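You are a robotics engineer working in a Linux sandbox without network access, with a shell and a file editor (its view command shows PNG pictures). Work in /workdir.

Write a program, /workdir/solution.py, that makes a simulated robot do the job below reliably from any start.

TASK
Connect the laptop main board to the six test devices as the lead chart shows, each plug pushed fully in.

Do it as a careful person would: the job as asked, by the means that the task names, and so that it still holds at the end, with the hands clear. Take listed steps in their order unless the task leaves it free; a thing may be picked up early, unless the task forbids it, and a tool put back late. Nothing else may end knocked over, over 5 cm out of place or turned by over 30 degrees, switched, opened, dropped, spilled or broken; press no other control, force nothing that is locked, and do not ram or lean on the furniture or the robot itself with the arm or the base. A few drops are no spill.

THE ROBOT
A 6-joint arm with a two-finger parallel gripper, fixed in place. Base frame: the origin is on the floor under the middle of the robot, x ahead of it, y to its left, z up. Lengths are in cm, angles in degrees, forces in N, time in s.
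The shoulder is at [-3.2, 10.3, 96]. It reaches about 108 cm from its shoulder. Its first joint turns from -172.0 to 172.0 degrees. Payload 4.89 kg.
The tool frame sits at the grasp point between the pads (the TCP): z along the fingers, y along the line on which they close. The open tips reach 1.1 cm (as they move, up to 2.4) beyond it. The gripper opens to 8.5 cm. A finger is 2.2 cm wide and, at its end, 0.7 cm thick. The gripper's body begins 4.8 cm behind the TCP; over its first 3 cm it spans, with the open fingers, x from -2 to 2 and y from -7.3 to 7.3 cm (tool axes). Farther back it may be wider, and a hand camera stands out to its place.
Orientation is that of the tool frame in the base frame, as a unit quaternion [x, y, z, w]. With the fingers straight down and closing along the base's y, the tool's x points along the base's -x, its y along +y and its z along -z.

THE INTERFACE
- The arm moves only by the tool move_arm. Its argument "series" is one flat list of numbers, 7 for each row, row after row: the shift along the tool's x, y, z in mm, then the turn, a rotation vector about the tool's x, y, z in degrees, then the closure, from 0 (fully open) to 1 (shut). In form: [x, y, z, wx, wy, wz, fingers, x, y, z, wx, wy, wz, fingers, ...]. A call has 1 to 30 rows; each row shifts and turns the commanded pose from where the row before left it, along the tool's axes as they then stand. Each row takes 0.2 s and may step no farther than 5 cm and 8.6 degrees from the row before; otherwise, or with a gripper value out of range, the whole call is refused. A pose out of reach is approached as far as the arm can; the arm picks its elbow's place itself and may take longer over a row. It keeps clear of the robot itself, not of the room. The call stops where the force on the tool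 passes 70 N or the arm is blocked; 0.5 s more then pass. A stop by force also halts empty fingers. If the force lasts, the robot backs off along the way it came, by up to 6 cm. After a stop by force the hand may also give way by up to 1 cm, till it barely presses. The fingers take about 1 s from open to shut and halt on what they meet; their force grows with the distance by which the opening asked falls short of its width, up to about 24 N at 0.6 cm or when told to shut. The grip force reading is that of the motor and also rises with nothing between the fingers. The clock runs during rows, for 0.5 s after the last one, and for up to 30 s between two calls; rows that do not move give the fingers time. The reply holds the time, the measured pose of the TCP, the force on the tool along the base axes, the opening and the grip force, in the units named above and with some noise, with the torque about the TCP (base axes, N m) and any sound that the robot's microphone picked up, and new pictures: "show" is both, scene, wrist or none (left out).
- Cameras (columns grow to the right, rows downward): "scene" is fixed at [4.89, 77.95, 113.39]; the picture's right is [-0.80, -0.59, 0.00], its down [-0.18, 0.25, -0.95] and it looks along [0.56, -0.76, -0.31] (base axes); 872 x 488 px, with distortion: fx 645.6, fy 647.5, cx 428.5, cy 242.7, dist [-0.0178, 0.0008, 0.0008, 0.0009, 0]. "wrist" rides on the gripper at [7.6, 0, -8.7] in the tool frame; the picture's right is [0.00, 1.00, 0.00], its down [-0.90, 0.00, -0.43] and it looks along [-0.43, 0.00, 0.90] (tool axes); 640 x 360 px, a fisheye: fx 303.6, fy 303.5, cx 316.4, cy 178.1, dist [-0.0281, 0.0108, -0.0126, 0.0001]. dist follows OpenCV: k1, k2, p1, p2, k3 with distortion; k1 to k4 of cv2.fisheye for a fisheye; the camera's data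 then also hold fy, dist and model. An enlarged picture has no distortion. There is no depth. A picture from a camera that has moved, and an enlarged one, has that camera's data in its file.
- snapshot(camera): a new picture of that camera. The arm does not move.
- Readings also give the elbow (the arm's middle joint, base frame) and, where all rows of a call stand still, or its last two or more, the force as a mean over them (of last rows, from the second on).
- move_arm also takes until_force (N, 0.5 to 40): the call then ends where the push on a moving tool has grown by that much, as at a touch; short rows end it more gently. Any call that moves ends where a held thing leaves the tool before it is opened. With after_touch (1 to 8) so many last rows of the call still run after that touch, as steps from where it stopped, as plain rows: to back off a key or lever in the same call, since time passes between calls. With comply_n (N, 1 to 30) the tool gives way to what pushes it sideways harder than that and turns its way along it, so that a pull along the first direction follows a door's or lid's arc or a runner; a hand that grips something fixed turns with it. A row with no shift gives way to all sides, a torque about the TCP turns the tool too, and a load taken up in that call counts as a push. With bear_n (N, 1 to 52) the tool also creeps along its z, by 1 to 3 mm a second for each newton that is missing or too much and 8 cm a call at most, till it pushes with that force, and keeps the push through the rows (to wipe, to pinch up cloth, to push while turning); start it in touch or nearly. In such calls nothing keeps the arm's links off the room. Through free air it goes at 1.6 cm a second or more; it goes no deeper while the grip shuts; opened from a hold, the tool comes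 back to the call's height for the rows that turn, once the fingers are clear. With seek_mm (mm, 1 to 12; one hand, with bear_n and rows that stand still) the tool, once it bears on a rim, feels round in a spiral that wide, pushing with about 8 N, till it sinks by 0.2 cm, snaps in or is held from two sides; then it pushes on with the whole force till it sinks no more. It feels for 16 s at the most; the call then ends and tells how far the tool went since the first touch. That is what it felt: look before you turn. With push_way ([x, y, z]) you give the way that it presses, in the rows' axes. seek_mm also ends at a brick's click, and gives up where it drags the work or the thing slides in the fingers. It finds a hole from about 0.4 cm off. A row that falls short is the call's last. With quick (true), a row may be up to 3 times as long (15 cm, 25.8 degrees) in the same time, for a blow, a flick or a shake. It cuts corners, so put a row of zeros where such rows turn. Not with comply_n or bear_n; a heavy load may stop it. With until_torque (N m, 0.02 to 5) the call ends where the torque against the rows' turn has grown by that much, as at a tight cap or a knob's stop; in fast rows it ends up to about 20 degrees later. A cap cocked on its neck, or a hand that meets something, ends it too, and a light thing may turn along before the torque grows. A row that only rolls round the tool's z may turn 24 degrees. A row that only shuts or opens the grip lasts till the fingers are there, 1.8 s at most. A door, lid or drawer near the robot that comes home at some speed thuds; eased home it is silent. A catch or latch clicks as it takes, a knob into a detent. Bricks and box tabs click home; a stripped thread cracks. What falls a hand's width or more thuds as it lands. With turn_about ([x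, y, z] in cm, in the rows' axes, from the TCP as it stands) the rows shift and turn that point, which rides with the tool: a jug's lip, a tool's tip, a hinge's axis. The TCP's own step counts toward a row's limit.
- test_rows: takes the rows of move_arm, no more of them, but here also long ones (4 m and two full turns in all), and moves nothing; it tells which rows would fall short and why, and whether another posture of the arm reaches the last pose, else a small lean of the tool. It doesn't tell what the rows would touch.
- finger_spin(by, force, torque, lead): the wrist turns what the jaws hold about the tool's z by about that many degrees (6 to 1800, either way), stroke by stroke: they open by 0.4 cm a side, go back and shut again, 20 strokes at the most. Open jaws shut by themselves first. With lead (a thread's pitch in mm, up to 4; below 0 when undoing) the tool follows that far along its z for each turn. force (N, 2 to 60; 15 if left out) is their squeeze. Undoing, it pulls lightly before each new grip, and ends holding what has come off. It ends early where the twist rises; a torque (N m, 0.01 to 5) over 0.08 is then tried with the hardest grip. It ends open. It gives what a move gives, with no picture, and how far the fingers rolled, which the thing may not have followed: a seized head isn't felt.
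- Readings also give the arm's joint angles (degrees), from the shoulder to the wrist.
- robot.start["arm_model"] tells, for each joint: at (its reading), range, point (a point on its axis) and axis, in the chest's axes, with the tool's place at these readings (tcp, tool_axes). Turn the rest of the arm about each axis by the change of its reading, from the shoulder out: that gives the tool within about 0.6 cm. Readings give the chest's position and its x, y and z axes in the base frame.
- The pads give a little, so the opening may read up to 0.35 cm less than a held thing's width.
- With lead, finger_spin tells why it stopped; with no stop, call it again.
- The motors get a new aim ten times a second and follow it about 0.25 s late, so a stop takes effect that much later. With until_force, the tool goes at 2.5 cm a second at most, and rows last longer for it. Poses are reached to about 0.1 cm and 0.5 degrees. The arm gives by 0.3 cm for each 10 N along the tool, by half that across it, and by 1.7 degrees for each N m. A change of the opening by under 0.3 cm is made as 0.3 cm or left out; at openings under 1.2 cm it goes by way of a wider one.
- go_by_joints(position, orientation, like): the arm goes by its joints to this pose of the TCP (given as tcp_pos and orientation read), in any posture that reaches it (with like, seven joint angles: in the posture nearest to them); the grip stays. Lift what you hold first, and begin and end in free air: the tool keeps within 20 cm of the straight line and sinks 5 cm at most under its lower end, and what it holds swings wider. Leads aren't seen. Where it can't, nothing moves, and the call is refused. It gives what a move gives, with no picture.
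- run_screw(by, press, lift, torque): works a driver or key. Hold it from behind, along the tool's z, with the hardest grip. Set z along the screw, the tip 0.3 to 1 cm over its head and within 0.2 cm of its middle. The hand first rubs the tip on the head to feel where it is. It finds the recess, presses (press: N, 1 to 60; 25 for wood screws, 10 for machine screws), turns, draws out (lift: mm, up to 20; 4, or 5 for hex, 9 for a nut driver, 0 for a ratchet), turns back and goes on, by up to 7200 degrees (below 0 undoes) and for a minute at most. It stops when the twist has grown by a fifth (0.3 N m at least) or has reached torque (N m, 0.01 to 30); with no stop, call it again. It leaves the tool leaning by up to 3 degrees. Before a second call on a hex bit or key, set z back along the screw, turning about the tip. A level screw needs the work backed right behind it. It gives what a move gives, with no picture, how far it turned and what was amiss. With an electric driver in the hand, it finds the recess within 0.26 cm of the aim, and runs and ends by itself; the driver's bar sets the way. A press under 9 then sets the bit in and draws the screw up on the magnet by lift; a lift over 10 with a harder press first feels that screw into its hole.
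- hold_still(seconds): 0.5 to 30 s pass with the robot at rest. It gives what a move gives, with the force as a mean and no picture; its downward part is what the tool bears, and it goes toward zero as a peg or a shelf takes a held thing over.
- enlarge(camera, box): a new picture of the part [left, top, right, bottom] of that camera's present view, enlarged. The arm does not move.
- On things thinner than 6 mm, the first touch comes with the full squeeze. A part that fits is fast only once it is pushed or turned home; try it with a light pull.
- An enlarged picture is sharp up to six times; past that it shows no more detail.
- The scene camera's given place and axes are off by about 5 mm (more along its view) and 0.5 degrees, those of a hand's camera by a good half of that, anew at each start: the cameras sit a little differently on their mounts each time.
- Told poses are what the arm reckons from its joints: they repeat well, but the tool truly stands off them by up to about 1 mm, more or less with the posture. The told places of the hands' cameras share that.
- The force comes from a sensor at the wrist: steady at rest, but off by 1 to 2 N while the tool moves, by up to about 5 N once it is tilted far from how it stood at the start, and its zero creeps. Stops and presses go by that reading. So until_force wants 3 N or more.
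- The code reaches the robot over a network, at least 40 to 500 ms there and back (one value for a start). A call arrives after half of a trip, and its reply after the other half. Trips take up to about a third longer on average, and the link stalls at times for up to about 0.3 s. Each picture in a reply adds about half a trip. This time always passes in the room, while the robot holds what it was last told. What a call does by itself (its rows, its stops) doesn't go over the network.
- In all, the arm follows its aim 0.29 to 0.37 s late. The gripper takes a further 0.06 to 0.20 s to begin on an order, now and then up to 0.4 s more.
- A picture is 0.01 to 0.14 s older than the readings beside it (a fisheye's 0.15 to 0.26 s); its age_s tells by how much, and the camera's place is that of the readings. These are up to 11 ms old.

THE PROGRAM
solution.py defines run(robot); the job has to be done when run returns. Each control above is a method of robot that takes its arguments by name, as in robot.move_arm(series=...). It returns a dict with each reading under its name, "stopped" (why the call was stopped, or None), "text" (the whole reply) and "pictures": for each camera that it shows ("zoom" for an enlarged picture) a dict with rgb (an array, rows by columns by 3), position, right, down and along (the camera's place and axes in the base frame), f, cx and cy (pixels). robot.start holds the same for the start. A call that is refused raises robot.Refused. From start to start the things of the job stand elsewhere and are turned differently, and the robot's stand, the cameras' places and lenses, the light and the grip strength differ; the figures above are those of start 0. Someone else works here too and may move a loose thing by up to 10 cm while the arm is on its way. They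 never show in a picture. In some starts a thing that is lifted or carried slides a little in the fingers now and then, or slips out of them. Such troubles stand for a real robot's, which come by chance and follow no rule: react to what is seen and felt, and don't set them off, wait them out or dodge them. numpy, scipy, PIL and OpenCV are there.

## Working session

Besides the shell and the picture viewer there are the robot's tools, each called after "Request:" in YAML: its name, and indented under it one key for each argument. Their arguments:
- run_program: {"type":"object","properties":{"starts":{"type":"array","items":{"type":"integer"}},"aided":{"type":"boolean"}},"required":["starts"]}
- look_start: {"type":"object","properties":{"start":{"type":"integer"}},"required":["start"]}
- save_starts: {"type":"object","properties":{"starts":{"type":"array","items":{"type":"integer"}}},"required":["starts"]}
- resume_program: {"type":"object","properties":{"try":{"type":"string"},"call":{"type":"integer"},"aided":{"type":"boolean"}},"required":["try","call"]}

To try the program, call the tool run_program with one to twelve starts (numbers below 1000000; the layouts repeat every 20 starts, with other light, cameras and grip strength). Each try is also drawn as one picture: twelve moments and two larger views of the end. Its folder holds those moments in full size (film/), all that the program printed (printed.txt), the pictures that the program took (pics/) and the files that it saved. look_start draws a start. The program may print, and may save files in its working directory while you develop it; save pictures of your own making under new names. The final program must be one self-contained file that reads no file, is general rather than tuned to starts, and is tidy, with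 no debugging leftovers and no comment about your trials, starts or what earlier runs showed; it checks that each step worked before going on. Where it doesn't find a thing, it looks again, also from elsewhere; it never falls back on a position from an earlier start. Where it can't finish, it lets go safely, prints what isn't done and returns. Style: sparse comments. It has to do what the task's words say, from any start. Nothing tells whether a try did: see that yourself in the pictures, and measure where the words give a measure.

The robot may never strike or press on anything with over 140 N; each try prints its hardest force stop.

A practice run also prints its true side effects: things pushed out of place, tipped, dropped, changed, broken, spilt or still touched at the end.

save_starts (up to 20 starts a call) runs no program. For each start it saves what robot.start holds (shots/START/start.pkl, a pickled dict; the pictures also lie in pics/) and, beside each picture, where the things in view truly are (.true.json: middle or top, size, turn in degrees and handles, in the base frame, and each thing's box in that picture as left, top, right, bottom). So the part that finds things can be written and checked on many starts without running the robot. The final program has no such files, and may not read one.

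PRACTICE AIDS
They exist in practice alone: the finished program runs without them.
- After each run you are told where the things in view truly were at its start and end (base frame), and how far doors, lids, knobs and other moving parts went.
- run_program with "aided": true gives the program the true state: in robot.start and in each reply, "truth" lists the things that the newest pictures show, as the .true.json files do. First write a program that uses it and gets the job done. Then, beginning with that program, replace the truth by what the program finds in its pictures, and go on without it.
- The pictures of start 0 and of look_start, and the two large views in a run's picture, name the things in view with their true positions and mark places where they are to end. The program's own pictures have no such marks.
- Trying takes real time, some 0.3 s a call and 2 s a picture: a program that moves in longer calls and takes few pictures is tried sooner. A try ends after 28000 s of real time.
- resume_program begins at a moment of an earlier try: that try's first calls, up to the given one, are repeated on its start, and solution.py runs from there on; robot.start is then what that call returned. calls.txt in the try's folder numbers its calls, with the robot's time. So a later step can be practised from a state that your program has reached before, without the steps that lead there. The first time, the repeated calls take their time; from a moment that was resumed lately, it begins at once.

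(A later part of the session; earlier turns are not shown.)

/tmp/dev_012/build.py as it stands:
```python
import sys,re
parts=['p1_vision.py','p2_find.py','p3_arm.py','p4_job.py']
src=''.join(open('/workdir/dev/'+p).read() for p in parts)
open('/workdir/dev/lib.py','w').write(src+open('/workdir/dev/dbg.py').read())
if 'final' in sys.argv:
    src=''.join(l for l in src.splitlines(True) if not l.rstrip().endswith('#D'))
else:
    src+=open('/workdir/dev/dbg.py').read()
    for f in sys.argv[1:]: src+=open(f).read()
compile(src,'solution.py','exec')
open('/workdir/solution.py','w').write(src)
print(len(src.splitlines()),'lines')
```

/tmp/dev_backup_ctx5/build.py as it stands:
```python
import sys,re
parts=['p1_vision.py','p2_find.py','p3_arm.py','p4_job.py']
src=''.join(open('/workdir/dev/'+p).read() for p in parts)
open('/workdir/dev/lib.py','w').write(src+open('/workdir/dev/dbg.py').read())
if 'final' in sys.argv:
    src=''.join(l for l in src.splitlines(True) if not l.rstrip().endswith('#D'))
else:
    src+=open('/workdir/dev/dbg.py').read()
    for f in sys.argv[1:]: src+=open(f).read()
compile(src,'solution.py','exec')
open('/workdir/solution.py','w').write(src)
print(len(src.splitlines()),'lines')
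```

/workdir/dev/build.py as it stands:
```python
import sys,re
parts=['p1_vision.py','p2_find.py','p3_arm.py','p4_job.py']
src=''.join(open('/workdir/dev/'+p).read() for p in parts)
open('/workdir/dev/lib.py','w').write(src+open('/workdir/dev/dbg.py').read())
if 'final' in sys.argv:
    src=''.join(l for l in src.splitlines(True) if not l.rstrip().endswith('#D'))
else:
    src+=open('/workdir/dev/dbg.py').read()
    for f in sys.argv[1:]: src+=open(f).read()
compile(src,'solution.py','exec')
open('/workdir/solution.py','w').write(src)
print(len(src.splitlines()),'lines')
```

```bash
cd /workdir && python3 dev/events.py runs/031_* 2>&1 | head -120; wc -l dev/p*.py
```

```text
## runs/031_start544407 mount [ 0.37 -0.15 -0.19] 0.79 [13 socket looks 12
AUDIO green t 252.70
      0 pushes
      put down aside
      put down [65.47 -4.83 74.46][-0. -0.  0.]
AUDIO green t 328.90
      snagged? 0.07
DISK DOCK white t 580.40
      snagged? 0.06
      snagged? 0.07
## runs/031_start630013 mount [ 0.13 -0.17  0.18] 0.76 [11 socket looks 12
USB white t 271.50
      0 pushes
      put down aside
      put down [66.08 15.48 74.42][ 0. -0.  0.]
USB white t 360.50
      4 pushes
      inspect [66.18 15.37 74.42][ 0. -0.  0.] -> [66.01 15.46 74.59][-0.6  0.1 15.7] 1.00 d063_look d064_look offer [66.03, 15.37]
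      at grip [-0.3   0.01  0.27][-0.1 -2.4  0.1] 0.54 d065_grip
      in hand [-0.14  0.06  0.02][-0.1  1.6  0.1] 0.50 d066_hand
      jammed -0.07
      in hand [ 0.06  0.   -0.12][-0.1 -0.7  0.1] 0.54 d067_hand
      jammed 0.05
      jammed -0.08
      in hand [-0.22  0.03  0.13][-0.2 -5.2  0.4] 0.84 d069_hand
      slid [ 0.19  0.03 -0.17]
      forces [29.72  3.39  5.45]
## runs/031_start641133 mount [-0.17 -0.15 -0.13] 0.77 [15 socket looks 12
VIDEO blue t 102.60
      in hand [ 0.01  0.03 -0.21][-0.4  8.3  0.4] 1.00 d028_hand
      slid [0.04 0.03 0.2 ]
      put down [72.1  30.22 74.55][ 0.1 -0.   0. ]
      STOP stopped in row 2: the force on the tool changed by as much as was asked; the commanded pose now
USB white t 248.80
      0 pushes
      put down aside
      put down [66.12 15.47 74.45][ 0.1 -0.   0. ]
      STOP stopped in row 2: the force on the tool changed by as much as was asked; the commanded pose now
## runs/031_start652207 mount [0.04 0.05 0.08] 0.69 [141.  socket looks 12
AUDIO green t 249.60
      0 pushes
      put down aside
      put down [59.55 -1.85 74.42][ 0. -0.  0.]
AUDIO green t 327.30
      snagged? 0.07
DISK DOCK white t 476.40
      in hand [-0.1   0.01  0.08][-0.  -0.1  0. ] 0.71 d090_hand
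## runs/031_start663303 mount [ 0.19  0.03 -0.05] 0.76 [13 socket looks 12
TYPE C orange t 146.90
        room [ 0.21 -0.45  0.5   0.5 ] [0.
USB white t 249.20
      0 pushes
      put down aside
        room [0.48 0.   0.5  0.5 ] [0.48 0
      down [ 0.01 -0.07  0.25] [-1.5 -0.1  7. ] 2.61
      grip 1.59 27.00 [-0.72  2.51  6.62]
      at grip [0.07 0.01 0.02][ 0.2  0.9 -0.2] 0.76 d051_grip
      put down [65.47  4.71 74.39][ 0.2 -0.   0. ]
      STOP stopped in row 2: the force on the tool changed by as much as was asked; the commanded pose now
## runs/031_start674414 mount [-0.06 -0.14 -0.12] 0.83 [13 socket looks 12
USB white t 318.50
        room [0.22 0.   0.25 0.5 ] [0.24 0
      down [0.   0.02 0.24] [-0.1  2.5  6.9] 2.63
      grip 1.58 30.50 [1.4  3.87 6.68]
      at grip [0.24 0.03 0.1 ][-0.   4.9  0. ] 0.88 d059_grip
      in hand [0.34 0.02 0.05][-0.1  5.6  0. ] 0.86 d060_hand
      slid [-0.34  0.02  0.03]
      put down [61.93 15.34 74.43][-0. -0.  0.]
DISK DOCK white t 558.80
      in hand [ 0.06  0.03 -0.05][ 0.   4.8 -0. ] 1.00 d099_hand
      slid [-0.05  0.03  0.07]
## runs/031_start685509 mount [0.02 0.1  0.  ] 0.81 [119.  socket looks 12
VIDEO blue t 276.50
      2 pushes
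      touch moved it -0.30
      in hand [ 0.31  0.   -0.17][ 0.4 -0.2 -0.6] 1.00 d053_hand
      slid [-0.26  0.    0.23]
## runs/031_start696616 mount [0.12 0.07 1.07] 0.69 [131.  socket looks 12
VIDEO blue t 303.40
        room [0.56 0.   0.5  0.25] [0.   0
      down [-0.04  0.    0.2 ] [0.5 0.9 3.9] 2.96
      grip 2.00 39.10 [-0.79 -2.07  6.21]
## runs/031_start707719 mount [-0.22  0.25  0.12] 0.80 [14 socket looks 12
AUDIO green t 246.70
      inspect [78.2   2.94 74.42][-16.  -0.   0.] -> [78.06  3.01 74.58][-17.8  -5.2  -0.1] 0.99 d041_look d042_look offer [78.05, 3.09]
      snagged? 0.08
NETWORK yellow t 377.80
        room [0.11 0.   0.5  0.25] [0.   0
## runs/031_start718802 mount [-0.23 -0.12  0.28] 0.70 [13 socket looks 12
POWER red t 96.90
      in hand [ 0.16 -0.03  0.  ][-0.  0.  0.] 1.00 d028_hand
TEST SPEAKER green t 584.00
      0 pushes
      approach (28, np.float64(-20.0))
      grip 0.92 39.90 [-4.68  1.91 -0.18]
      put down [ 66.9  -10.38  74.34][-0.1 -0.   0. ]
## runs/031_start729917 mount [ 0.06  0.11 -0.49] 0.85 [13 socket looks 12
NETWORK yellow t 240.80
      inspect [67.63  4.08 74.61][ 8. -0.  0.] -> [67.36  3.99 74.74][  7.3  -1.3 -10.4] 0.97 d041_look d042_look offer [67.48, 4.03]
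## runs/031_start731018 mount [-0.22 -0.17  0.16] 0.66 [15 socket looks 12
USB white t 165.20
      at grip [0.24 0.01 0.13][  0.2 -13.5  -0.7] 1.00 d035_grip
  232 dev/p1_vision.py
  272 dev/p2_find.py
   90 dev/p3_arm.py
  570 dev/p4_job.py
 1164 total
```

```bash
cd /workdir && cp solution.py /tmp/solution_dev_031.py && python3 dev/build.py final && awk 'length>120' solution.py; grep -n "say(\|keep(\|#D" solution.py; wc -l solution.py; python3 -m pyflakes solution.py 2>&1 | head
```

```text
1129 lines
1129 solution.py
python3.13: No module named pyflakes
```

```bash
cd /workdir && sed -n 1,400p solution.py
```

```text
"""Connect the laptop main board to the six test devices as the lead chart shows."""
from dataclasses import dataclass, replace
from itertools import product

import cv2
import numpy as np
from scipy.spatial.transform import Rotation

UP = np.array([0.0, 0.0, 1.0])


@dataclass(frozen=True)
class Lead:
    """One row of the lead chart, with the sizes (cm) of its plugs and sockets."""
    colour: str
    port: str
    device: str
    hue: float
    saturation: float
    width: float
    height: float
    nose: float
    round: bool
    hole: tuple


CHART = [
    Lead('red', 'POWER', 'BENCH SUPPLY', -2, 0.6, 1.1, 1.1, 0.95, True, (0.65, 0.65)),
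    Lead('blue', 'VIDEO', 'TEST MONITOR', 224, 0.62, 2.0, 1.1, 0.9, False, (1.52, 0.57)),
    Lead('yellow', 'NETWORK', 'NETWORK HUB', 51, 0.6, 1.4, 1.3, 1.3, False, (1.3, 0.9)),
    Lead('white', 'USB', 'DISK DOCK', None, 0, 1.6, 0.9, 0.9, False, (1.33, 0.57)),
    Lead('orange', 'TYPE C', 'LOAD TESTER', 24, 0.6, 1.3, 0.8, 0.65, False, (0.96, 0.36)),
    Lead('green', 'AUDIO', 'TEST SPEAKER', 148, 0.42, 0.9, 0.9, 1.4, True, (0.43, 0.43)),
]
BODY, BOOT, CABLE = 2.8, 0.8, 0.36
PORT_PITCH, PORT_HEIGHT = 3.6, 3.6
# Colour bar under a socket: width, height, distance below the socket.
BOARD_BAR, DEVICE_BAR = (2.79, 0.645, 2.765), (4.68, 0.605, 2.08)
BENCH_GUESS = 74.0


# ---------------------------------------------------------------- geometry

def turn(yaw=0.0, pitch=0.0, roll=0.0):
    """Axes of a thing whose x points ahead; a positive pitch raises its x."""
    return Rotation.from_euler('ZYX', [yaw, -pitch, roll], degrees=True).as_matrix()


def angles(R):
    yaw, pitch, roll = Rotation.from_matrix(R).as_euler('ZYX', degrees=True)
    return yaw, -pitch, roll


def unit(vector):
    return vector / np.linalg.norm(vector)


def between(A, B):
    return np.degrees(Rotation.from_matrix(A.T @ B).magnitude())


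def hand(R, lean):
    """Tool axes that straddle a thing with axes R, the fingers leaning ahead."""
    return R @ turn(pitch=lean) @ np.diag([-1.0, 1.0, -1.0])


@dataclass
class Pose:
    p: np.ndarray
    R: np.ndarray

    def __call__(self, local):
        return self.p + np.asarray(local) @ self.R.T

    def local(self, world):
        return (np.asarray(world) - self.p) @ self.R

    def __mul__(self, other):
        return Pose(self(other.p), self.R @ other.R)

    def inverse(self):
        return Pose(-self.p @ self.R, self.R.T)

    def nudged(self, step):
        return Pose(self(step[:3]), self.R @ Rotation.from_rotvec(step[3:], degrees=True).as_matrix())

    def settled(self, z, eye):
        """Slid to a height that it nearly has, along the line of sight, where a picture tells least."""
        sight = self.p - eye
        return Pose(self.p + sight * (z - self.p[2]) / sight[2], self.R) if abs(z - self.p[2]) < 0.28 else self


# ---------------------------------------------------------------- pictures

class View:
    """A picture with its camera; colours are scaled so that the bench is grey."""

    def __init__(self, picture, mount=(0, 0, 0), balance=(1, 1, 1)):
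        self.data = picture
        self.axes = np.array([picture['right'], picture['down'], picture['along']], float)
        self.origin = np.array(picture['position'], float) + np.asarray(mount) @ self.axes
        self.rgb = picture['rgb'].astype(np.float32) / np.float32(balance)

    def project(self, points):
        c = self.data
        x, y, z = np.moveaxis((np.asarray(points, float) - self.origin) @ self.axes.T, -1, 0)
        if c.get('model') == 'fisheye':
            r = np.hypot(x, y) + 1e-9
            t = np.arctan2(r, z)
            scale = t * np.polyval([*c['dist'][3::-1], 1], t * t) / r
            scale = np.where(t < 1.02, scale, 1e3)
        else:
            scale = 1 / np.maximum(z, 1e-3)
        return np.stack([c['cx'] + c['f'] * x * scale, c['cy'] + c.get('fy', c['f']) * y * scale], -1)

    def inside(self, uv, margin=2):
        h, w = self.rgb.shape[:2]
        return (uv > margin).all(-1) & (uv < [w - 1 - margin, h - 1 - margin]).all(-1)

    def sample(self, image, points):
        return pick(image, self.project(points))


def pick(image, uv):
    grid = np.ascontiguousarray(uv, np.float32).reshape(-1, uv.shape[-2], 2)
    out = cv2.remap(image, grid, None, cv2.INTER_LINEAR, borderMode=cv2.BORDER_CONSTANT)
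    return out.reshape(uv.shape[:-1] + image.shape[2:])


def blur(image, sigma):
    return cv2.GaussianBlur(image, (0, 0), sigma)


def ramp(x, low, high):
    return np.clip((x - low) / (high - low), 0, 1).astype(np.float32)


def grid(first, second):
    return np.stack(np.meshgrid(first, second, indexing='ij'), -1)


def block(xs, ys, zs, counts):
    axes = [np.linspace(*span, n) for span, n in zip((xs, ys, zs), counts)]
    return np.stack(np.meshgrid(*axes, indexing='ij'), -1).reshape(counts[0], -1, 3)


def chroma(rgb):
    r, g, b = np.moveaxis(rgb, -1, 0)
    return r - (g + b) / 2, 0.866 * (g - b)


def ink(rgb, lead):
    """How strongly each pixel shows the lead's colour; nearly linear across an edge."""
    a, b = chroma(rgb)
    if lead.hue is None:
        return (rgb[..., 2] - np.maximum(np.hypot(a, b) - 0.3 * rgb.max(-1), 0)).astype(np.float32)
    c, s = np.cos(np.radians(lead.hue)), np.sin(np.radians(lead.hue))
    strict = 1.8 if lead.hue < 90 else 0.7
    return np.maximum(a * c + b * s - strict * np.abs(b * c - a * s), 0).astype(np.float32)


def likeness(rgb, lead, ground=1.0):
    """0 to 1 for each pixel: is it the lead's colour? ground is the brightness around."""
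    top = rgb.max(-1)
    a, b = chroma(rgb)
    saturation = np.hypot(a, b) / (top + 0.1)
    if lead.hue is None:
        return ramp(rgb[..., 2] / ground, 1.15, 1.4) * ramp(saturation, 0.42, 0.32)
    off = np.abs((np.degrees(np.arctan2(b, a)) - lead.hue + 180) % 360 - 180)
    spread = 13 if lead.hue < 90 else 28
    return ramp(saturation / lead.saturation, 0.5, 0.75) * ramp(off, 1.2 * spread, 0.8 * spread)


def find_edges(field, uv, normals, reach):
    """Offsets along the normals to where the field falls most steeply, and by how much."""
    steps = np.linspace(-reach - 1, reach + 1, 2 * int(reach) + 3)
    line = uv[:, None] + steps[:, None] * normals[:, None]
    side = normals[:, None, ::-1] * [1, -1]
    profile = sum(pick(field, line + k * side) for k in (-2, 0, 2)) / 3
    fall = profile[:, :-2] - profile[:, 2:]
    near = np.exp(-0.5 * (steps[1:-1] / reach) ** 2)
    k = np.clip(np.argmax(fall * near, 1), 1, fall.shape[1] - 2)
    a, b, c = (fall[np.arange(len(k)), k + j] for j in (-1, 0, 1))
    shift = np.clip(0.5 * (a - c) / np.minimum(a - 2 * b + c, -1e-6), -1, 1)
    return steps[k + 1] + shift * (steps[1] - steps[0]), b


def fit_outline(outline, start, sigma, reaches, prior=None):
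    """Move a pose until its outline lies on the edges in the pictures.

    outline(pose) gives parts (view, field, local points, outward normals in the picture);
    sigma is how far (cm, degrees) the pose may be from the prior.
    Returns the pose and the share of the outline that found its edge."""
    pose, prior = start, prior or start
    stiffness = 1 / np.square(sigma)
    for reach in reaches:
        J, offsets, trust = [], [], []
        for view, field, local, normals in outline(pose):
            uv = view.project(pose(local))
            offset, fall = find_edges(blur(field, max(1.0, reach / 10)), uv, normals, reach)
            strong = ramp(fall / max(np.percentile(fall, 70), 1e-3), 0.1, 0.35) * (fall > 0.004)
            offsets.append(offset)
            trust.append(strong * view.inside(uv))
            J.append(np.stack([((view.project(pose.nudged(step)(local)) - uv) * normals).sum(1) / 0.01
                               for step in 0.01 * np.eye(6)], 1))
        J, offsets, trust = map(np.concatenate, (J, offsets, trust))
        drift = np.r_[pose.local(prior.p), Rotation.from_matrix(pose.R.T @ prior.R).as_rotvec(degrees=True)]
        step, noise = np.zeros(6), max(0.8, reach / 5)
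        for scale in noise * np.array([5, 3, 2, 1.5, 1.5, 1.5]):
            weight = trust / (1 + ((offsets - J @ step) / scale) ** 2) ** 2 * 25 / (len(trust) * noise ** 2)
            step = np.linalg.solve((J.T * weight) @ J + np.diag(stiffness),
                                   (J.T * weight) @ offsets + stiffness * drift)
        pose = pose.nudged(step)
    return pose, float(np.mean(trust * (np.abs(offsets - J @ step) < reach / 1.5)))


def polyline(view, pose, corners, spacing):
    """Points along straight pieces, with the normals to their left in the picture."""
    corners = np.asarray(corners, float)
    points, normals = [], []
    for a, b in zip(corners[:-1], corners[1:]):
        n = max(1, int(np.linalg.norm(b - a) / spacing))
        points.append(a + (np.arange(n)[:, None] + 0.5) / n * (b - a))
        du, dv = np.diff(view.project(pose([a, b])), axis=0)[0]
        normals.append(np.tile([dv, -du], (n, 1)) / max(np.hypot(du, dv), 1e-9))
    return np.concatenate(points), np.concatenate(normals)


def outward(view, pose, points, normals, centre):
    away = view.project(pose(points)) - view.project(pose(centre))
    return normals * np.sign((away * normals).sum(1))[:, None]


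# ---------------------------------------------------------------- the hand camera's mount

def pad_outline(view, tool, half):
    """Edges of the open finger pads, as (1 if brighter inside else -1, points, normals)."""
    tip, parts = 1.1, []
    for sign, a, b, inner in [
            (-1, (-1.1, 0, -1.0), (-1.1, 0, -2.2), (0, 0.3, -2)),
            (-1, (0.6, 0, 0), (-0.6, 0, 0), (0, 0.3, -2)),
            (-1, (1.0, 0.1, -0.14), (1.0, 0.55, -0.14), (1.1, 0.3, -2)),
            (-1, (1.1, 0.65, -0.7), (1.1, 0.65, -1.2), (1.1, 0.3, -1)),
            (1, (1.1, 0.65, -2.0), (1.1, 0.65, -3.6), (1.1, 0.3, -2.5)),
            (1, (1.1, 0.218, -0.8), (1.1, 0.218, -3.6), (1.1, 0.5, -2)),
            (1, (1.1, 0.27, -3.75), (1.1, 0.6, -3.75), (1.1, 0.4, -2))]:
        for side in (-1, 1):
            a_, b_, inner_ = (np.array([a, b, inner]) + [0, half, tip]) * [1, side, 1]
            points, normals = polyline(view, tool, [a_, b_], np.linalg.norm(a_ - b_) / 6.5)
            parts.append((sign, points, outward(view, tool, points, normals, inner_)))
    return parts


def find_mount(view, tool, width):
    """How far the camera sits from its told place (camera axes), from the open fingers."""
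    light = np.log(view.rgb.mean(-1) + 0.12)
    parts = pad_outline(view, tool, width / 2)
    points = tool(np.concatenate([p for _, p, _ in parts]))
    normals = np.concatenate([n * sign for sign, _, n in parts])
    across, deep = np.arange(-1, 1.01, 0.07), np.arange(-1.4, 1.41, 0.14)
    shifts = np.stack(np.meshgrid(across, across, deep), -1).reshape(-1, 3) @ view.axes
    uv = view.project(points + shifts[:, None])
    soft = blur(light, 2.5)
    fall = pick(soft, uv - 3 * normals) - pick(soft, uv + 3 * normals)
    start = Pose(tool.p + shifts[np.argmax(np.tanh(fall / 0.2).mean(1))], tool.R)
    pose, share = fit_outline(lambda _: [(view, sign * light, p, n) for sign, p, n in parts],
                              start, [1, 1, 1, 0.01, 0.01, 0.01], (6, 4, 3))
    return view.axes @ (tool.p - pose.p), share


# ---------------------------------------------------------------- the board and the devices

def bench_colour(view, points):
    uv = view.project(points)
    return np.median(pick(view.data['rgb'], uv)[view.inside(uv)], 0)


def board_offset(lead):
    return (2.5 - CHART.index(lead)) * PORT_PITCH


def find_board(view, bench):
    """The middle of the board's front edge on the bench, by its row of six colour bars."""
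    cell, best = 0.2, (0, None)
    fields = [likeness(blur(view.rgb, 0.7), lead, 0.55) for lead in CHART]
    dark = ramp(view.rgb.max(-1), 0.62, 0.42)
    centre = np.array([75.0, 12.0, bench + PORT_HEIGHT - BOARD_BAR[2]])
    cells = grid(np.arange(-40, 40, cell), np.arange(-60, 60, cell))
    for yaw in np.arange(-24, 25, 2):
        R = turn(yaw)
        uv = view.project(centre + cells @ R[:, :2].T)
        shade = pick(dark, uv)
        score = 0
        for lead, field in zip(CHART, fields):
            bar = cv2.blur(pick(field, uv), (13, 1))
            gaps = np.roll(shade, 9, 1) + np.roll(shade, -9, 1)
            score = score + np.roll(bar * (0.2 + 0.4 * gaps), -round(board_offset(lead) / cell), 1) / 6
        score = blur(score, 1.0)
        k = np.unravel_index(np.argmax(score), score.shape)
        if score[k] > best[0]:
            p = centre + R[:, :2] @ cells[k]
            best = (float(score[k]), Pose(np.array([p[0], p[1], bench]), R))
    return best


def find_bar(view, row, lead, bar, span):
    """(score, socket) for the best colour bar in the front plane of a row of sockets."""
    width, height, drop = bar
    cell, margin = 0.1, width / 2 + 0.8
    cells = grid(np.arange(-2.3, 2.3, cell), np.arange(span[0] - margin, span[1] + margin, cell))
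    uv = view.project(row(np.dstack([0 * cells[..., 0], cells[..., 1], cells[..., 0] - drop])))
    rgb = pick(view.rgb, uv)

    def patch(w, h, y, z):
        mean = cv2.blur(rgb, (round(w / cell) | 1, round(h / cell) | 1))
        return np.roll(ink(mean, lead), (-round(z / cell), -round(y / cell)), (0, 1))

    inside = np.min([patch(width / 3, 0.2, k * width / 3.2, 0) for k in (-1, 0, 1)], 0)
    around = np.max([patch(width, 0.2, 0, k * height) for k in (-1, 1)]
                    + [patch(0.3, 0.2, k * (width / 2 + 0.35), 0) for k in (-1, 1)], 0)
    core = np.s_[8:-8, round(margin / cell):-round(margin / cell)]
    score = blur((inside - around) * view.inside(uv), 1.0)[core]
    k = np.unravel_index(np.argmax(score), score.shape)
    z, y = cells[core][k]
    return float(score[k]), Pose(row([0, y, z]), row.R)


def fit_socket(view, start, lead, bar):
    """A socket's pose (x into it), from its colour bar and the edge of its hole."""
    def box(w, h, z):
        return [[0, w / 2, z + h / 2], [0, -w / 2, z + h / 2], [0, -w / 2, z - h / 2],
                [0, w / 2, z - h / 2], [0, w / 2, z + h / 2]]

    def part(field, corners, centre, spacing, pose):
        points, normals = polyline(view, pose, corners, spacing)
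        return view, field, points, outward(view, pose, points, normals, centre)

    colour, dark = ink(blur(view.rgb, 0.7), lead), -view.rgb.mean(-1)
    arc = np.linspace(0, 2 * np.pi, 25)
    ring = np.stack([0 * arc, np.cos(arc), np.sin(arc)], 1) * lead.hole[0] / 2
    hole = ring if lead.round else box(*lead.hole, 0)

    def bar_only(pose):
        corners, centre = box(bar[0], bar[1], -bar[2]), [0, 0, -bar[2]]
        return [part(colour, corners[k:k + 2], centre, (0.2, 0.06)[k % 2], pose) for k in range(4)]

    def both(pose):
        return bar_only(pose) + [part(dark, hole, [0, 0, 0], 0.08, pose)]

    sigma = [0.7, 0.7, 0.7, 0.3, 0.05, 0.3]
    pose, _ = fit_outline(bar_only, start, sigma, (20, 12, 6))
    return fit_outline(both, pose, sigma, (7, 4, 3), start)


# ---------------------------------------------------------------- plugs

def body_points(lead):
    r = 0.43 if lead.round else 0.2
    arc = np.linspace(0, np.pi / 2, 6)
    octant = np.array([[np.sin(b), np.cos(b) * np.cos(a), np.cos(b) * np.sin(a)] for a in arc for b in arc])
    corner = np.array([BODY, lead.width, lead.height]) / 2 - r + r * octant
    return np.concatenate([corner * [x, y, z] for x in (-1, 1) for y in (-1, 1) for z in (-1, 1)])


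def plug_outline(view, pose, points):
    """The body's silhouette, less the stretch where the boot leaves it."""
    uv = view.project(pose(points))
    hull = cv2.convexHull(uv.astype(np.float32), returnPoints=False)[:, 0]
    hull = np.r_[hull, hull[0]]
    sides = np.diff(uv[hull], axis=0)
    ends = np.r_[0, np.cumsum(np.hypot(*sides.T))]
    at = (np.arange(90) + 0.5) / 90 * ends[-1]
    k = np.searchsorted(ends, at) - 1
    share = ((at - ends[k]) / (ends[k + 1] - ends[k]))[:, None]
    local = points[hull[k]] * (1 - share) + points[hull[k + 1]] * share
    normals = sides[k][:, ::-1] * [1, -1] / np.hypot(*sides[k].T)[:, None]
    normals = outward(view, pose, local, normals, [0, 0, 0])
    boot = [[x, rho * np.cos(a), rho * np.sin(a)] for x, rho in ((-BODY / 2, 0.4), (-BODY / 2 - 2, 0.33))
            for a in np.linspace(0, 2 * np.pi, 12)]
    boot = cv2.convexHull(view.project(pose(boot)).astype(np.float32))
    clear = [cv2.pointPolygonTest(boot, tuple(p), False) < 0 for p in view.project(pose(local))]
    return local[clear], normals[clear]


def fit_plug(views, start, lead, sigma, reaches=(22, 16, 10, 6, 4, 3)):
    """A plug's pose: the middle of its body, x towards its nose."""
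    colours, points = [ink(blur(view.rgb, 1.0), lead) for view in views], body_points(lead)
    return fit_outline(lambda pose: [(view, colour, *plug_outline(view, pose, points))
                                     for view, colour in zip(views, colours)], start, sigma, reaches)


def fit_held(view, tool, held, lead):
    """A plug's pose in the tool frame, from the edges that the pads leave free."""
    colour, points = ink(blur(view.rgb, 1.0), lead), body_points(lead)

    def outline(pose):
        local, normals = plug_outline(view, pose, points)
        free = (np.abs(normals[:, 0]) < 0.45) | (tool.local(pose(local))[:, 0] > 1.2)
        return [(view, colour, local[free], normals[free])]
```

```bash
cd /workdir && sed -n 400,780p solution.py
```

```text
    sigma = [0.5, 0.1, 0.003, 0.03, 0.03, 0.03] if lead.round else [0.5, 0.2, 0.5, 0.3, 8, 0.3]
    fits = [fit_outline(outline, tool * held.nudged([x, 0, 0, 0, 0, 0]), sigma, (22, 16, 10, 6, 4, 3))
            for x in (0, -0.4, 0.4)]
    pose, share = max(fits, key=lambda fit: fit[1] + 0.15 * (fit is fits[0]))
    return tool.inverse() * pose, share


def foreign(view, lead):
    """For each of the other leads, a map of where its colour shows."""
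    rgb = blur(view.rgb, 1.5)
    ground = max(1.0, np.percentile(rgb[..., 2], 80))
    return [likeness(rgb, other, ground) for other in CHART if other is not lead]


def taken(views, maps, points):
    """0 to 1 for each point in space: do all the views show the same other lead there?"""
    return np.min([[view.sample(image, points) for image in images] for view, images in zip(views, maps)], 0).max(0)


class Plan:
    """A view redrawn from above, at a height over the bench and in the board's axes."""
    CELL = 0.1

    def __init__(self, view, board, height, xs, ys):
        self.frame = frame = Pose(board([0, 0, height]), board.R)
        self.height, self.corner, self.eye = height, np.array([xs[0], ys[0]]), view.origin
        self.middle = frame([np.mean(xs), np.mean(ys), 0])
        self.cells = grid(np.arange(*xs, self.CELL), np.arange(*ys, self.CELL))
        uv = view.project(frame(np.dstack([self.cells, 0 * self.cells[..., 0]])))
        self.seen = view.inside(uv)
        self.rgb = blur(pick(blur(view.rgb, 0.8), uv), 0.6)
        blue = np.where(self.seen, self.rgb[..., 2], 1)
        ground = cv2.medianBlur(np.clip(blue * 100, 0, 255).astype(np.uint8), 61) / np.float32(100)
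        self.ground = np.maximum(ground, 0.75)
        self.maps = {lead: likeness(self.rgb, lead, self.ground) for lead in CHART}

    def at(self, image, xy):
        return pick(image, ((xy - self.corner) / self.CELL)[..., ::-1])

    def behind(self, point):
        """Where a point in the air shows in the plan."""
        sight = point - self.eye
        return point + sight * (self.frame.p[2] - point[2]) / sight[2]

    def clutter(self, plug, xs, ys):
        """Share of a patch of bench, in the plug's axes, that is taken by leads."""
        xy = self.frame.local(plug(block(xs, ys, (0, 0), (14, 12, 1))))[..., :2]
        return float(np.max([self.at(image, xy) for image in self.maps.values()], 0).mean())

    def cable(self, lead, plug):
        """Poses along the cable behind a plug, each with its x towards the plug."""
        image, poses = blur(self.maps[lead], 1.5), []
        xy = self.frame.local(plug([-BODY / 2 - BOOT, 0, 0]))[:2]
        yaw = angles(self.frame.R.T @ plug.R)[0]
        for _ in range(13):
            yaws = yaw + np.arange(-24, 25, 3)
            rays = xy - np.array([np.outer(np.linspace(0.4, 1.2, 5), turn(a)[:2, 0]) for a in yaws])
            yaw = yaws[np.argmax(self.at(image, rays).mean(1))]
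            xy = xy - 0.5 * turn(yaw)[:2, 0]
            poses.append(self.frame * Pose(np.r_[xy, CABLE / 2 - self.height], turn(yaw)))
        return poses[1:]

    def match(self, lead, places, yaws):
        half = lead.width / 2
        along = np.linspace(-1.15, 1.15, 7)
        flank = np.linspace(0.29, half - 0.1, 2)
        groups = [grid(along, flank), grid(along, -flank), grid(along, [0]),
                  grid(np.linspace(-3.2, -1.7, 5), [0]),
                  grid(np.linspace(-1.2, 1.2, 5), [-half - 0.35, half + 0.35]),
                  grid([-2.0], [-half - 0.1, -0.6, 0.6, half + 0.1]),
                  grid([1.85, 2.9, 3.3], [-0.15, 0.15])]
        groups = [g.reshape(-1, 2) for g in groups]
        turned = np.array([np.concatenate(groups) @ turn(yaw)[:2, :2].T for yaw in yaws])
        values = self.at(self.maps[lead], places[:, None, None] + turned)
        left, right, core, tail, sides, back, front = (
            v.mean(-1) for v in np.split(values, np.cumsum([len(g) for g in groups])[:-1], -1))
        score = (0.55 * np.minimum(left, right) + 0.2 * core + 0.25 * tail
                 - 0.4 * sides - 0.2 * back - 0.3 * front)
        i, j = np.unravel_index(np.argmax(score), score.shape)
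        return float(score[i, j]), places[i], yaws[j]

    def plugs(self, lead):
        """(score, pose) of whatever looks like this lead's plug, best first."""
        blobs, found = blur(self.maps[lead], 3.5), []
        wide, near = np.arange(-1.4, 1.5, 0.2), np.arange(-0.2, 0.21, 0.05)
        for _ in range(8):
            k = np.unravel_index(np.argmax(blobs), blobs.shape)
            if blobs[k] < 0.45:
                break
            blobs[np.linalg.norm(self.cells - self.cells[k], axis=-1) < 1.6] = 0
            _, xy, yaw = self.match(lead, self.cells[k] + grid(wide, wide).reshape(-1, 2), np.arange(-180, 180, 10))
            score, xy, yaw = self.match(lead, xy + grid(near, near).reshape(-1, 2), yaw + np.arange(-10, 11, 2))
            found.append((score, self.frame * Pose(np.r_[xy, 0], turn(yaw))))
        ends = [[BODY / 2 + lead.nose, 0, 0], [-BODY / 2 - BOOT, 0, 0]]
        return distinct([f for f in found if f[0] > 0.45 and self.frame.local(f[1](ends))[:, 0].max() < 0.6])


def distinct(found, gap=1.3):
    kept = []
    for score, pose in sorted(found, key=lambda f: -f[0]):
        if all(np.any(np.abs(other.local(pose.p)[:2]) > [2.5, gap]) for _, other in kept):
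            kept.append((score, pose))
    return kept


# ---------------------------------------------------------------- the arm

STIFFNESS = np.array([30.0, 60.0, 35.0])


class Arm:
    """Moves, grips and looks, and keeps track of the commanded pose."""

    def __init__(self, robot):
        self.robot = robot
        self.read(robot.start)
        self.aim, self.closure = self.pose, 0.0
        self.lens = robot.start['pictures']['wrist']
        self.camera = self.pose.inverse() * Pose(np.array(self.lens['position'], float), View(self.lens).axes.T)
        self.mount, self.balance = np.zeros(3), np.ones(3)

    def read(self, reply):
        self.reply, self.width = reply, reply['width']
        self.pose = Pose(np.array(reply['tcp_pos'], float), Rotation.from_quat(reply['orientation']).as_matrix())
        self.force = np.array(reply.get('mean force', reply['force']), float)

    def rows(self, goals, step):
        rows, start = [], self.aim
        for goal in goals:
            spin = Rotation.from_matrix(start.R.T @ goal.R).as_rotvec(degrees=True)
            n = int(max(np.linalg.norm(goal.p - start.p) / step, np.linalg.norm(spin) / (1.7 * step))) + 1
            for k in range(n):
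                axes = start.R @ Rotation.from_rotvec(spin * k / n, degrees=True).as_matrix()
                rows.append([*(10 * (goal.p - start.p) @ axes / n), *(spin / n), self.closure])
            start = goal
        return rows

    def send(self, goals, step=4.0, rest=0, **options):
        """Take the commanded pose through the goals; False if the arm stopped short."""
        rows = self.rows(goals, step) + [[0] * 6 + [self.closure]] * rest
        for k in range(0, len(rows), 30):
            self.read(self.robot.move_arm(series=np.ravel(rows[k:k + 30]).astype(float).tolist(), **options))
            if self.reply['stopped']:
                self.aim = self.pose
                return False
        self.aim = goals[-1] if goals else self.aim
        return True

    def move(self, *goals, **options):
        """A move that begins in free air, where the command and the tool agree."""
        self.aim = Pose(self.pose.p if np.linalg.norm(self.pose.p - self.aim.p) > 0.15 else self.aim.p,
                        self.pose.R if between(self.pose.R, self.aim.R) > 0.8 else self.aim.R)
        return self.send(goals, **options)

    def shift(self, by, **options):
        return self.send([Pose(self.aim.p + by, self.aim.R)], **options)

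    def reaches(self, *goals):
        series = np.ravel(self.rows(goals, 30.0)).astype(float).tolist()
        return 'would fall short' not in self.robot.test_rows(series=series)['text']

    def home_in(self, goal):
        """Bring the measured pose onto the goal."""
        self.move(goal, step=1.0)
        for _ in range(5):
            error = goal.p - self.pose.p
            if np.all(np.abs(error) < [0.1, 0.04, 0.04]):
                break
            self.shift(0.7 * error)

    def relax(self, rest_force):
        """Take the strain out of the arm while it holds something fixed."""
        for _ in range(5):
            load = self.force - rest_force
            if np.linalg.norm(load) < 2.5:
                break
            self.shift(0.8 * load / STIFFNESS, rest=2)

    def grip(self, width):
        self.closure = float(np.clip(1 - width / 8.5, 0, 1))
        self.send([], rest=1)

    def look(self, point=None, size=140):
        """An enlarged picture of the hand camera round a point, or all of its view."""
        if point is None:
            return View(self.robot.snapshot(camera='wrist')['pictures']['wrist'], self.mount, self.balance)
        camera = self.pose * self.camera
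        whole = View(dict(self.lens, position=camera.p, **dict(zip(('right', 'down', 'along'), camera.R.T))),
                     self.mount)
        middle = np.clip(whole.project(point), size / 2, np.array(whole.rgb.shape[1::-1]) - size / 2)
        reply = self.robot.enlarge(camera='wrist', box=np.r_[middle - size / 2, middle + size / 2].tolist())
        return View(reply['pictures']['zoom'], self.mount, self.balance)


# ---------------------------------------------------------------- the job

TIP, PAD, HOVER, SAG = 2.4, 0.7, 5.3, 0.04
# Outermost points of the hand, with its fingers nearly shut, and of its camera.
HAND = np.array([[x * a, y * b, z] for x, y, z in ((1.1, 2.2, 2.4), (1.4, 3.8, -1.5), (2, 6.5, -5), (3.8, 4.3, -8))
                 for a in (-1, 1) for b in (-1, 1)] + [[10.5, 3, -7], [10.5, -3, -7]])
# Where to look from (board axes), how plug-like a thing must be, and how many tries a socket gets.
ROUNDS = [([(-13, 25), (-13, 0), (-13, -25)], 0.68, 4),
          ([(-11, 34), (-11, 12), (-11, -12), (-11, -34)], 0.55, 7),
          ([(-20, 22), (-20, 0), (-20, -22)], 0.5, 9)]
# Where to aim (sideways, up) after so many pushes that found no hole.
SEARCH = [(0, 0), (0, 0), (0, 0.18), (0, -0.2), (0.17, 0), (-0.17, 0)]


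class GiveUp(Exception):
    pass


def backed(tool, by):
    return Pose(tool([0, 0, -by]), tool.R)


@dataclass
class Socket:
    lead: Lead
    name: str
    pose: Pose
    eye: np.ndarray
    filled: bool = False
    done: bool = False
    tries: int = 0
    flush: float = 0.05  # the least gap that the camera has read here

    def seat(self, gap=0.0):
        """Pose of a plug in line with the socket, that far short of home."""
        return Pose(self.pose([-BODY / 2 - gap, 0, 0]), self.pose.R)

    @property
    def on_board(self):
        return self.name == self.lead.port

    def gap(self, plug):
        return -self.seat().local(plug.p)[0]

    def buries(self, lead, plug):
        """How badly this socket's lead, once in, hangs over a plug on the bench."""
        x, y, _ = self.pose.local(plug.p)
        lane = ramp(abs(y) - lead.width / 2, 1.8, 0.8)
        return 0 if lead is self.lead else lane * ramp(x, -19, -11) * (1 + ramp(x, -7, -4))


class Job:
    def __init__(self, robot):
        self.arm, self.board = Arm(robot), None
        self.sockets, self.plans = [], []
        self.mirages = []  # (lead, place) of what looked like a loose plug but gave no grasp

    def over(self, x, y, z, lean):
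        """A tool pose at a place in the board's axes."""
        return Pose(self.board([x, y, z]), hand(self.board.R, lean))

    # ------------------------------------------------------------ finding the rig

    def find_board(self):
        arm = self.arm
        for place in ([50, 14, 103], [42, 0, 106], [42, 28, 106], [58, 14, 103]):
            arm.move(Pose(np.array(place, float), hand(turn(), 25)), rest=2)
            view = arm.look(arm.pose([0, 0, 14]), 260)
            rough = bench_colour(view, block((62, 69.5), (-15, 15), (0, 0), (16, 60, 1)) + [0, place[1], BENCH_GUESS])
            score, board = find_board(View(view.data, balance=rough), BENCH_GUESS)
            if score > 0.35:
                self.board = board
                arm.balance = bench_colour(view, board(block((-16, -2.5), (-12, 11.5), (0, 0), (28, 48, 1))))
                return
        raise GiveUp('the main board was not found')

    def find_mount(self):
        arm, best = self.arm, 0
        for x, y in ((-16, 0), (-19, 20), (-19, -20)):
            arm.move(self.over(x, y, 9, 0), rest=2)
            view = View(arm.look(arm.pose.p, 310).data, balance=arm.balance)
            mount, share = find_mount(view, arm.pose, arm.width)
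            if share > best:
                arm.mount, best = mount, share
            if best > 0.65:
                break

    def measure_socket(self, lead, name, guess, bar):
        for back, up in ((5.5, 4.5), (4.5, 7), (8, 4)):
            self.arm.move(Pose(guess([-back, 0, up]), hand(guess.R, 20)), rest=2)
            view = self.arm.look(guess([0, 0, -1.2]), 130)
            _, start = find_bar(view, guess, lead, bar, (-1.6, 1.6))
            pose, share = fit_socket(view, start, lead, bar)
            if share > 0.8:
                self.sockets.append(Socket(lead, name, pose, view.origin))
                return

    def lacking(self, on_board):
        return [lead for lead in CHART if not any(s.lead is lead and s.on_board == on_board for s in self.sockets)]

    def find_ports(self):
        for _ in range(2):
            for lead in self.lacking(True):
                guess = Pose(self.board([0, board_offset(lead), PORT_HEIGHT]), self.board.R)
                self.measure_socket(lead, lead.port, guess, BOARD_BAR)
            if len(self.sockets) < 2:
                raise GiveUp('the ports of the main board were not found')
            self.sockets.sort(key=lambda s: s.pose.p[1])
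            middles = [s.pose([0, -board_offset(s.lead), -PORT_HEIGHT]) for s in self.sockets]
            dx, dy, _ = self.sockets[-1].pose.p - self.sockets[0].pose.p
            self.board = Pose(np.median(middles, 0), turn(np.degrees(np.arctan2(-dx, dy))))

    def find_devices(self):
        row = Pose(self.board.p + PORT_HEIGHT * UP, self.board.R)
        for back, up in ((19, 16), (14, 11), (24, 14)):
            if not self.lacking(False):
                break
            bars, chosen = [], {}
            for side in (1, -1):
                self.arm.move(self.over(-back, 25 * side, up, 25), rest=2)
                view = self.arm.look(self.board([0, 26 * side, 2]), 300)
                bars += [(*find_bar(view, row, lead, DEVICE_BAR, sorted((13 * side, 42 * side))), lead)
                         for lead in self.lacking(False)]
            for score, guess, lead in sorted(bars, key=lambda bar: -bar[0]):
                known = [*chosen.values(), *(s.pose for s in self.sockets)]
                if score > 0.05 and lead not in chosen and all(np.linalg.norm(guess.p - k.p) > 4 for k in known):
                    chosen[lead] = guess
            for lead, guess in sorted(chosen.items(), key=lambda item: item[1].p[1]):
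                self.measure_socket(lead, lead.device, guess, DEVICE_BAR)
        for socket in self.sockets:
            socket.pose = socket.pose.settled(row.p[2], socket.eye)

    # ------------------------------------------------------------ choosing a plug

    def plan_at(self, pose):
        return min(self.plans, key=lambda plan: np.linalg.norm(plan.middle - pose.p))

    def cramped(self, pose, width):
        """How much of the room that the fingers need beside a thing is taken."""
        return sum(self.plan_at(pose).clutter(pose, (-1.5, 1.2), (k * (width / 2 + 0.2), k * (width / 2 + 1.3)))
                   for k in (-1, 1))

    def look_down(self, x, y):
        self.arm.move(self.over(x, y, 22, 0), rest=2)
        view = self.arm.look(self.board([x, y, 0]), 340)
        return Plan(view, self.board, 0.55, (x - 18, min(x + 16, -0.1)), (y - 21, y + 21))

    def loose_plugs(self, lead, least):
        found = []
        for plan in self.plans:
            mirages = [place for other, place in self.mirages if other is lead]
            mirages += [plan.behind(s.seat(BODY / 2 + BOOT).p) for s in self.sockets if s.lead is lead and s.filled]
            found += [(score - 0.003 * np.linalg.norm(plug.p - plan.middle), plug) for score, plug in plan.plugs(lead)
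                      if score > least and all(np.linalg.norm(plug.p - place) > 1.5 for place in mirages)]
        return distinct(found)

    def survey(self, places, least):
        """(socket, plug) for the loose plugs on the bench, the easiest first."""
        side, offers = np.sign(self.board.local(self.arm.pose.p)[1]), []
        self.plans = [self.look_down(x, y) for x, y in sorted(places, key=lambda place: -side * place[1])]
        for lead in CHART:
            ends = sorted((s for s in self.sockets if s.lead is lead), key=lambda s: s.pose.p[1])
            plugs = [] if all(s.done for s in ends) else self.loose_plugs(lead, least)
            for socket in ends:
                if socket.done and len(plugs) > 1:
                    self.confirm(socket)
            free = [s for s in ends if not s.done]
            plugs = sorted(plugs[:len(free)], key=lambda f: f[1].p[1])
            if len(plugs) == len(free):
                offers += [(score, socket, plug) for socket, (score, plug) in zip(free, plugs)]
            else:
                offers += [(score - 1, min(free, key=lambda s: abs(s.pose.p[1] - plug.p[1])), plug)
                           for score, plug in plugs]

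        def cost(offer):
            score, socket, plug = offer
            cramped = self.cramped(plug, socket.lead.width)
            buries = sum(socket.buries(s.lead, p) for _, s, p in offers)
            return 3 * cramped + 3 * max(0.85 - score, 0) + buries + 3 * (not socket.on_board) + socket.tries

        return [offer[1:] for offer in sorted(offers, key=cost)]

    def free_spot(self, socket, near):
        """A clear patch of bench near a place, for the socket's plug to lie on facing it."""
        lead, y = socket.lead, self.board.local(near)[1]
        spots = [Pose(self.board([a, np.clip(y + b, -36, 35), lead.height / 2]), self.board.R)
```

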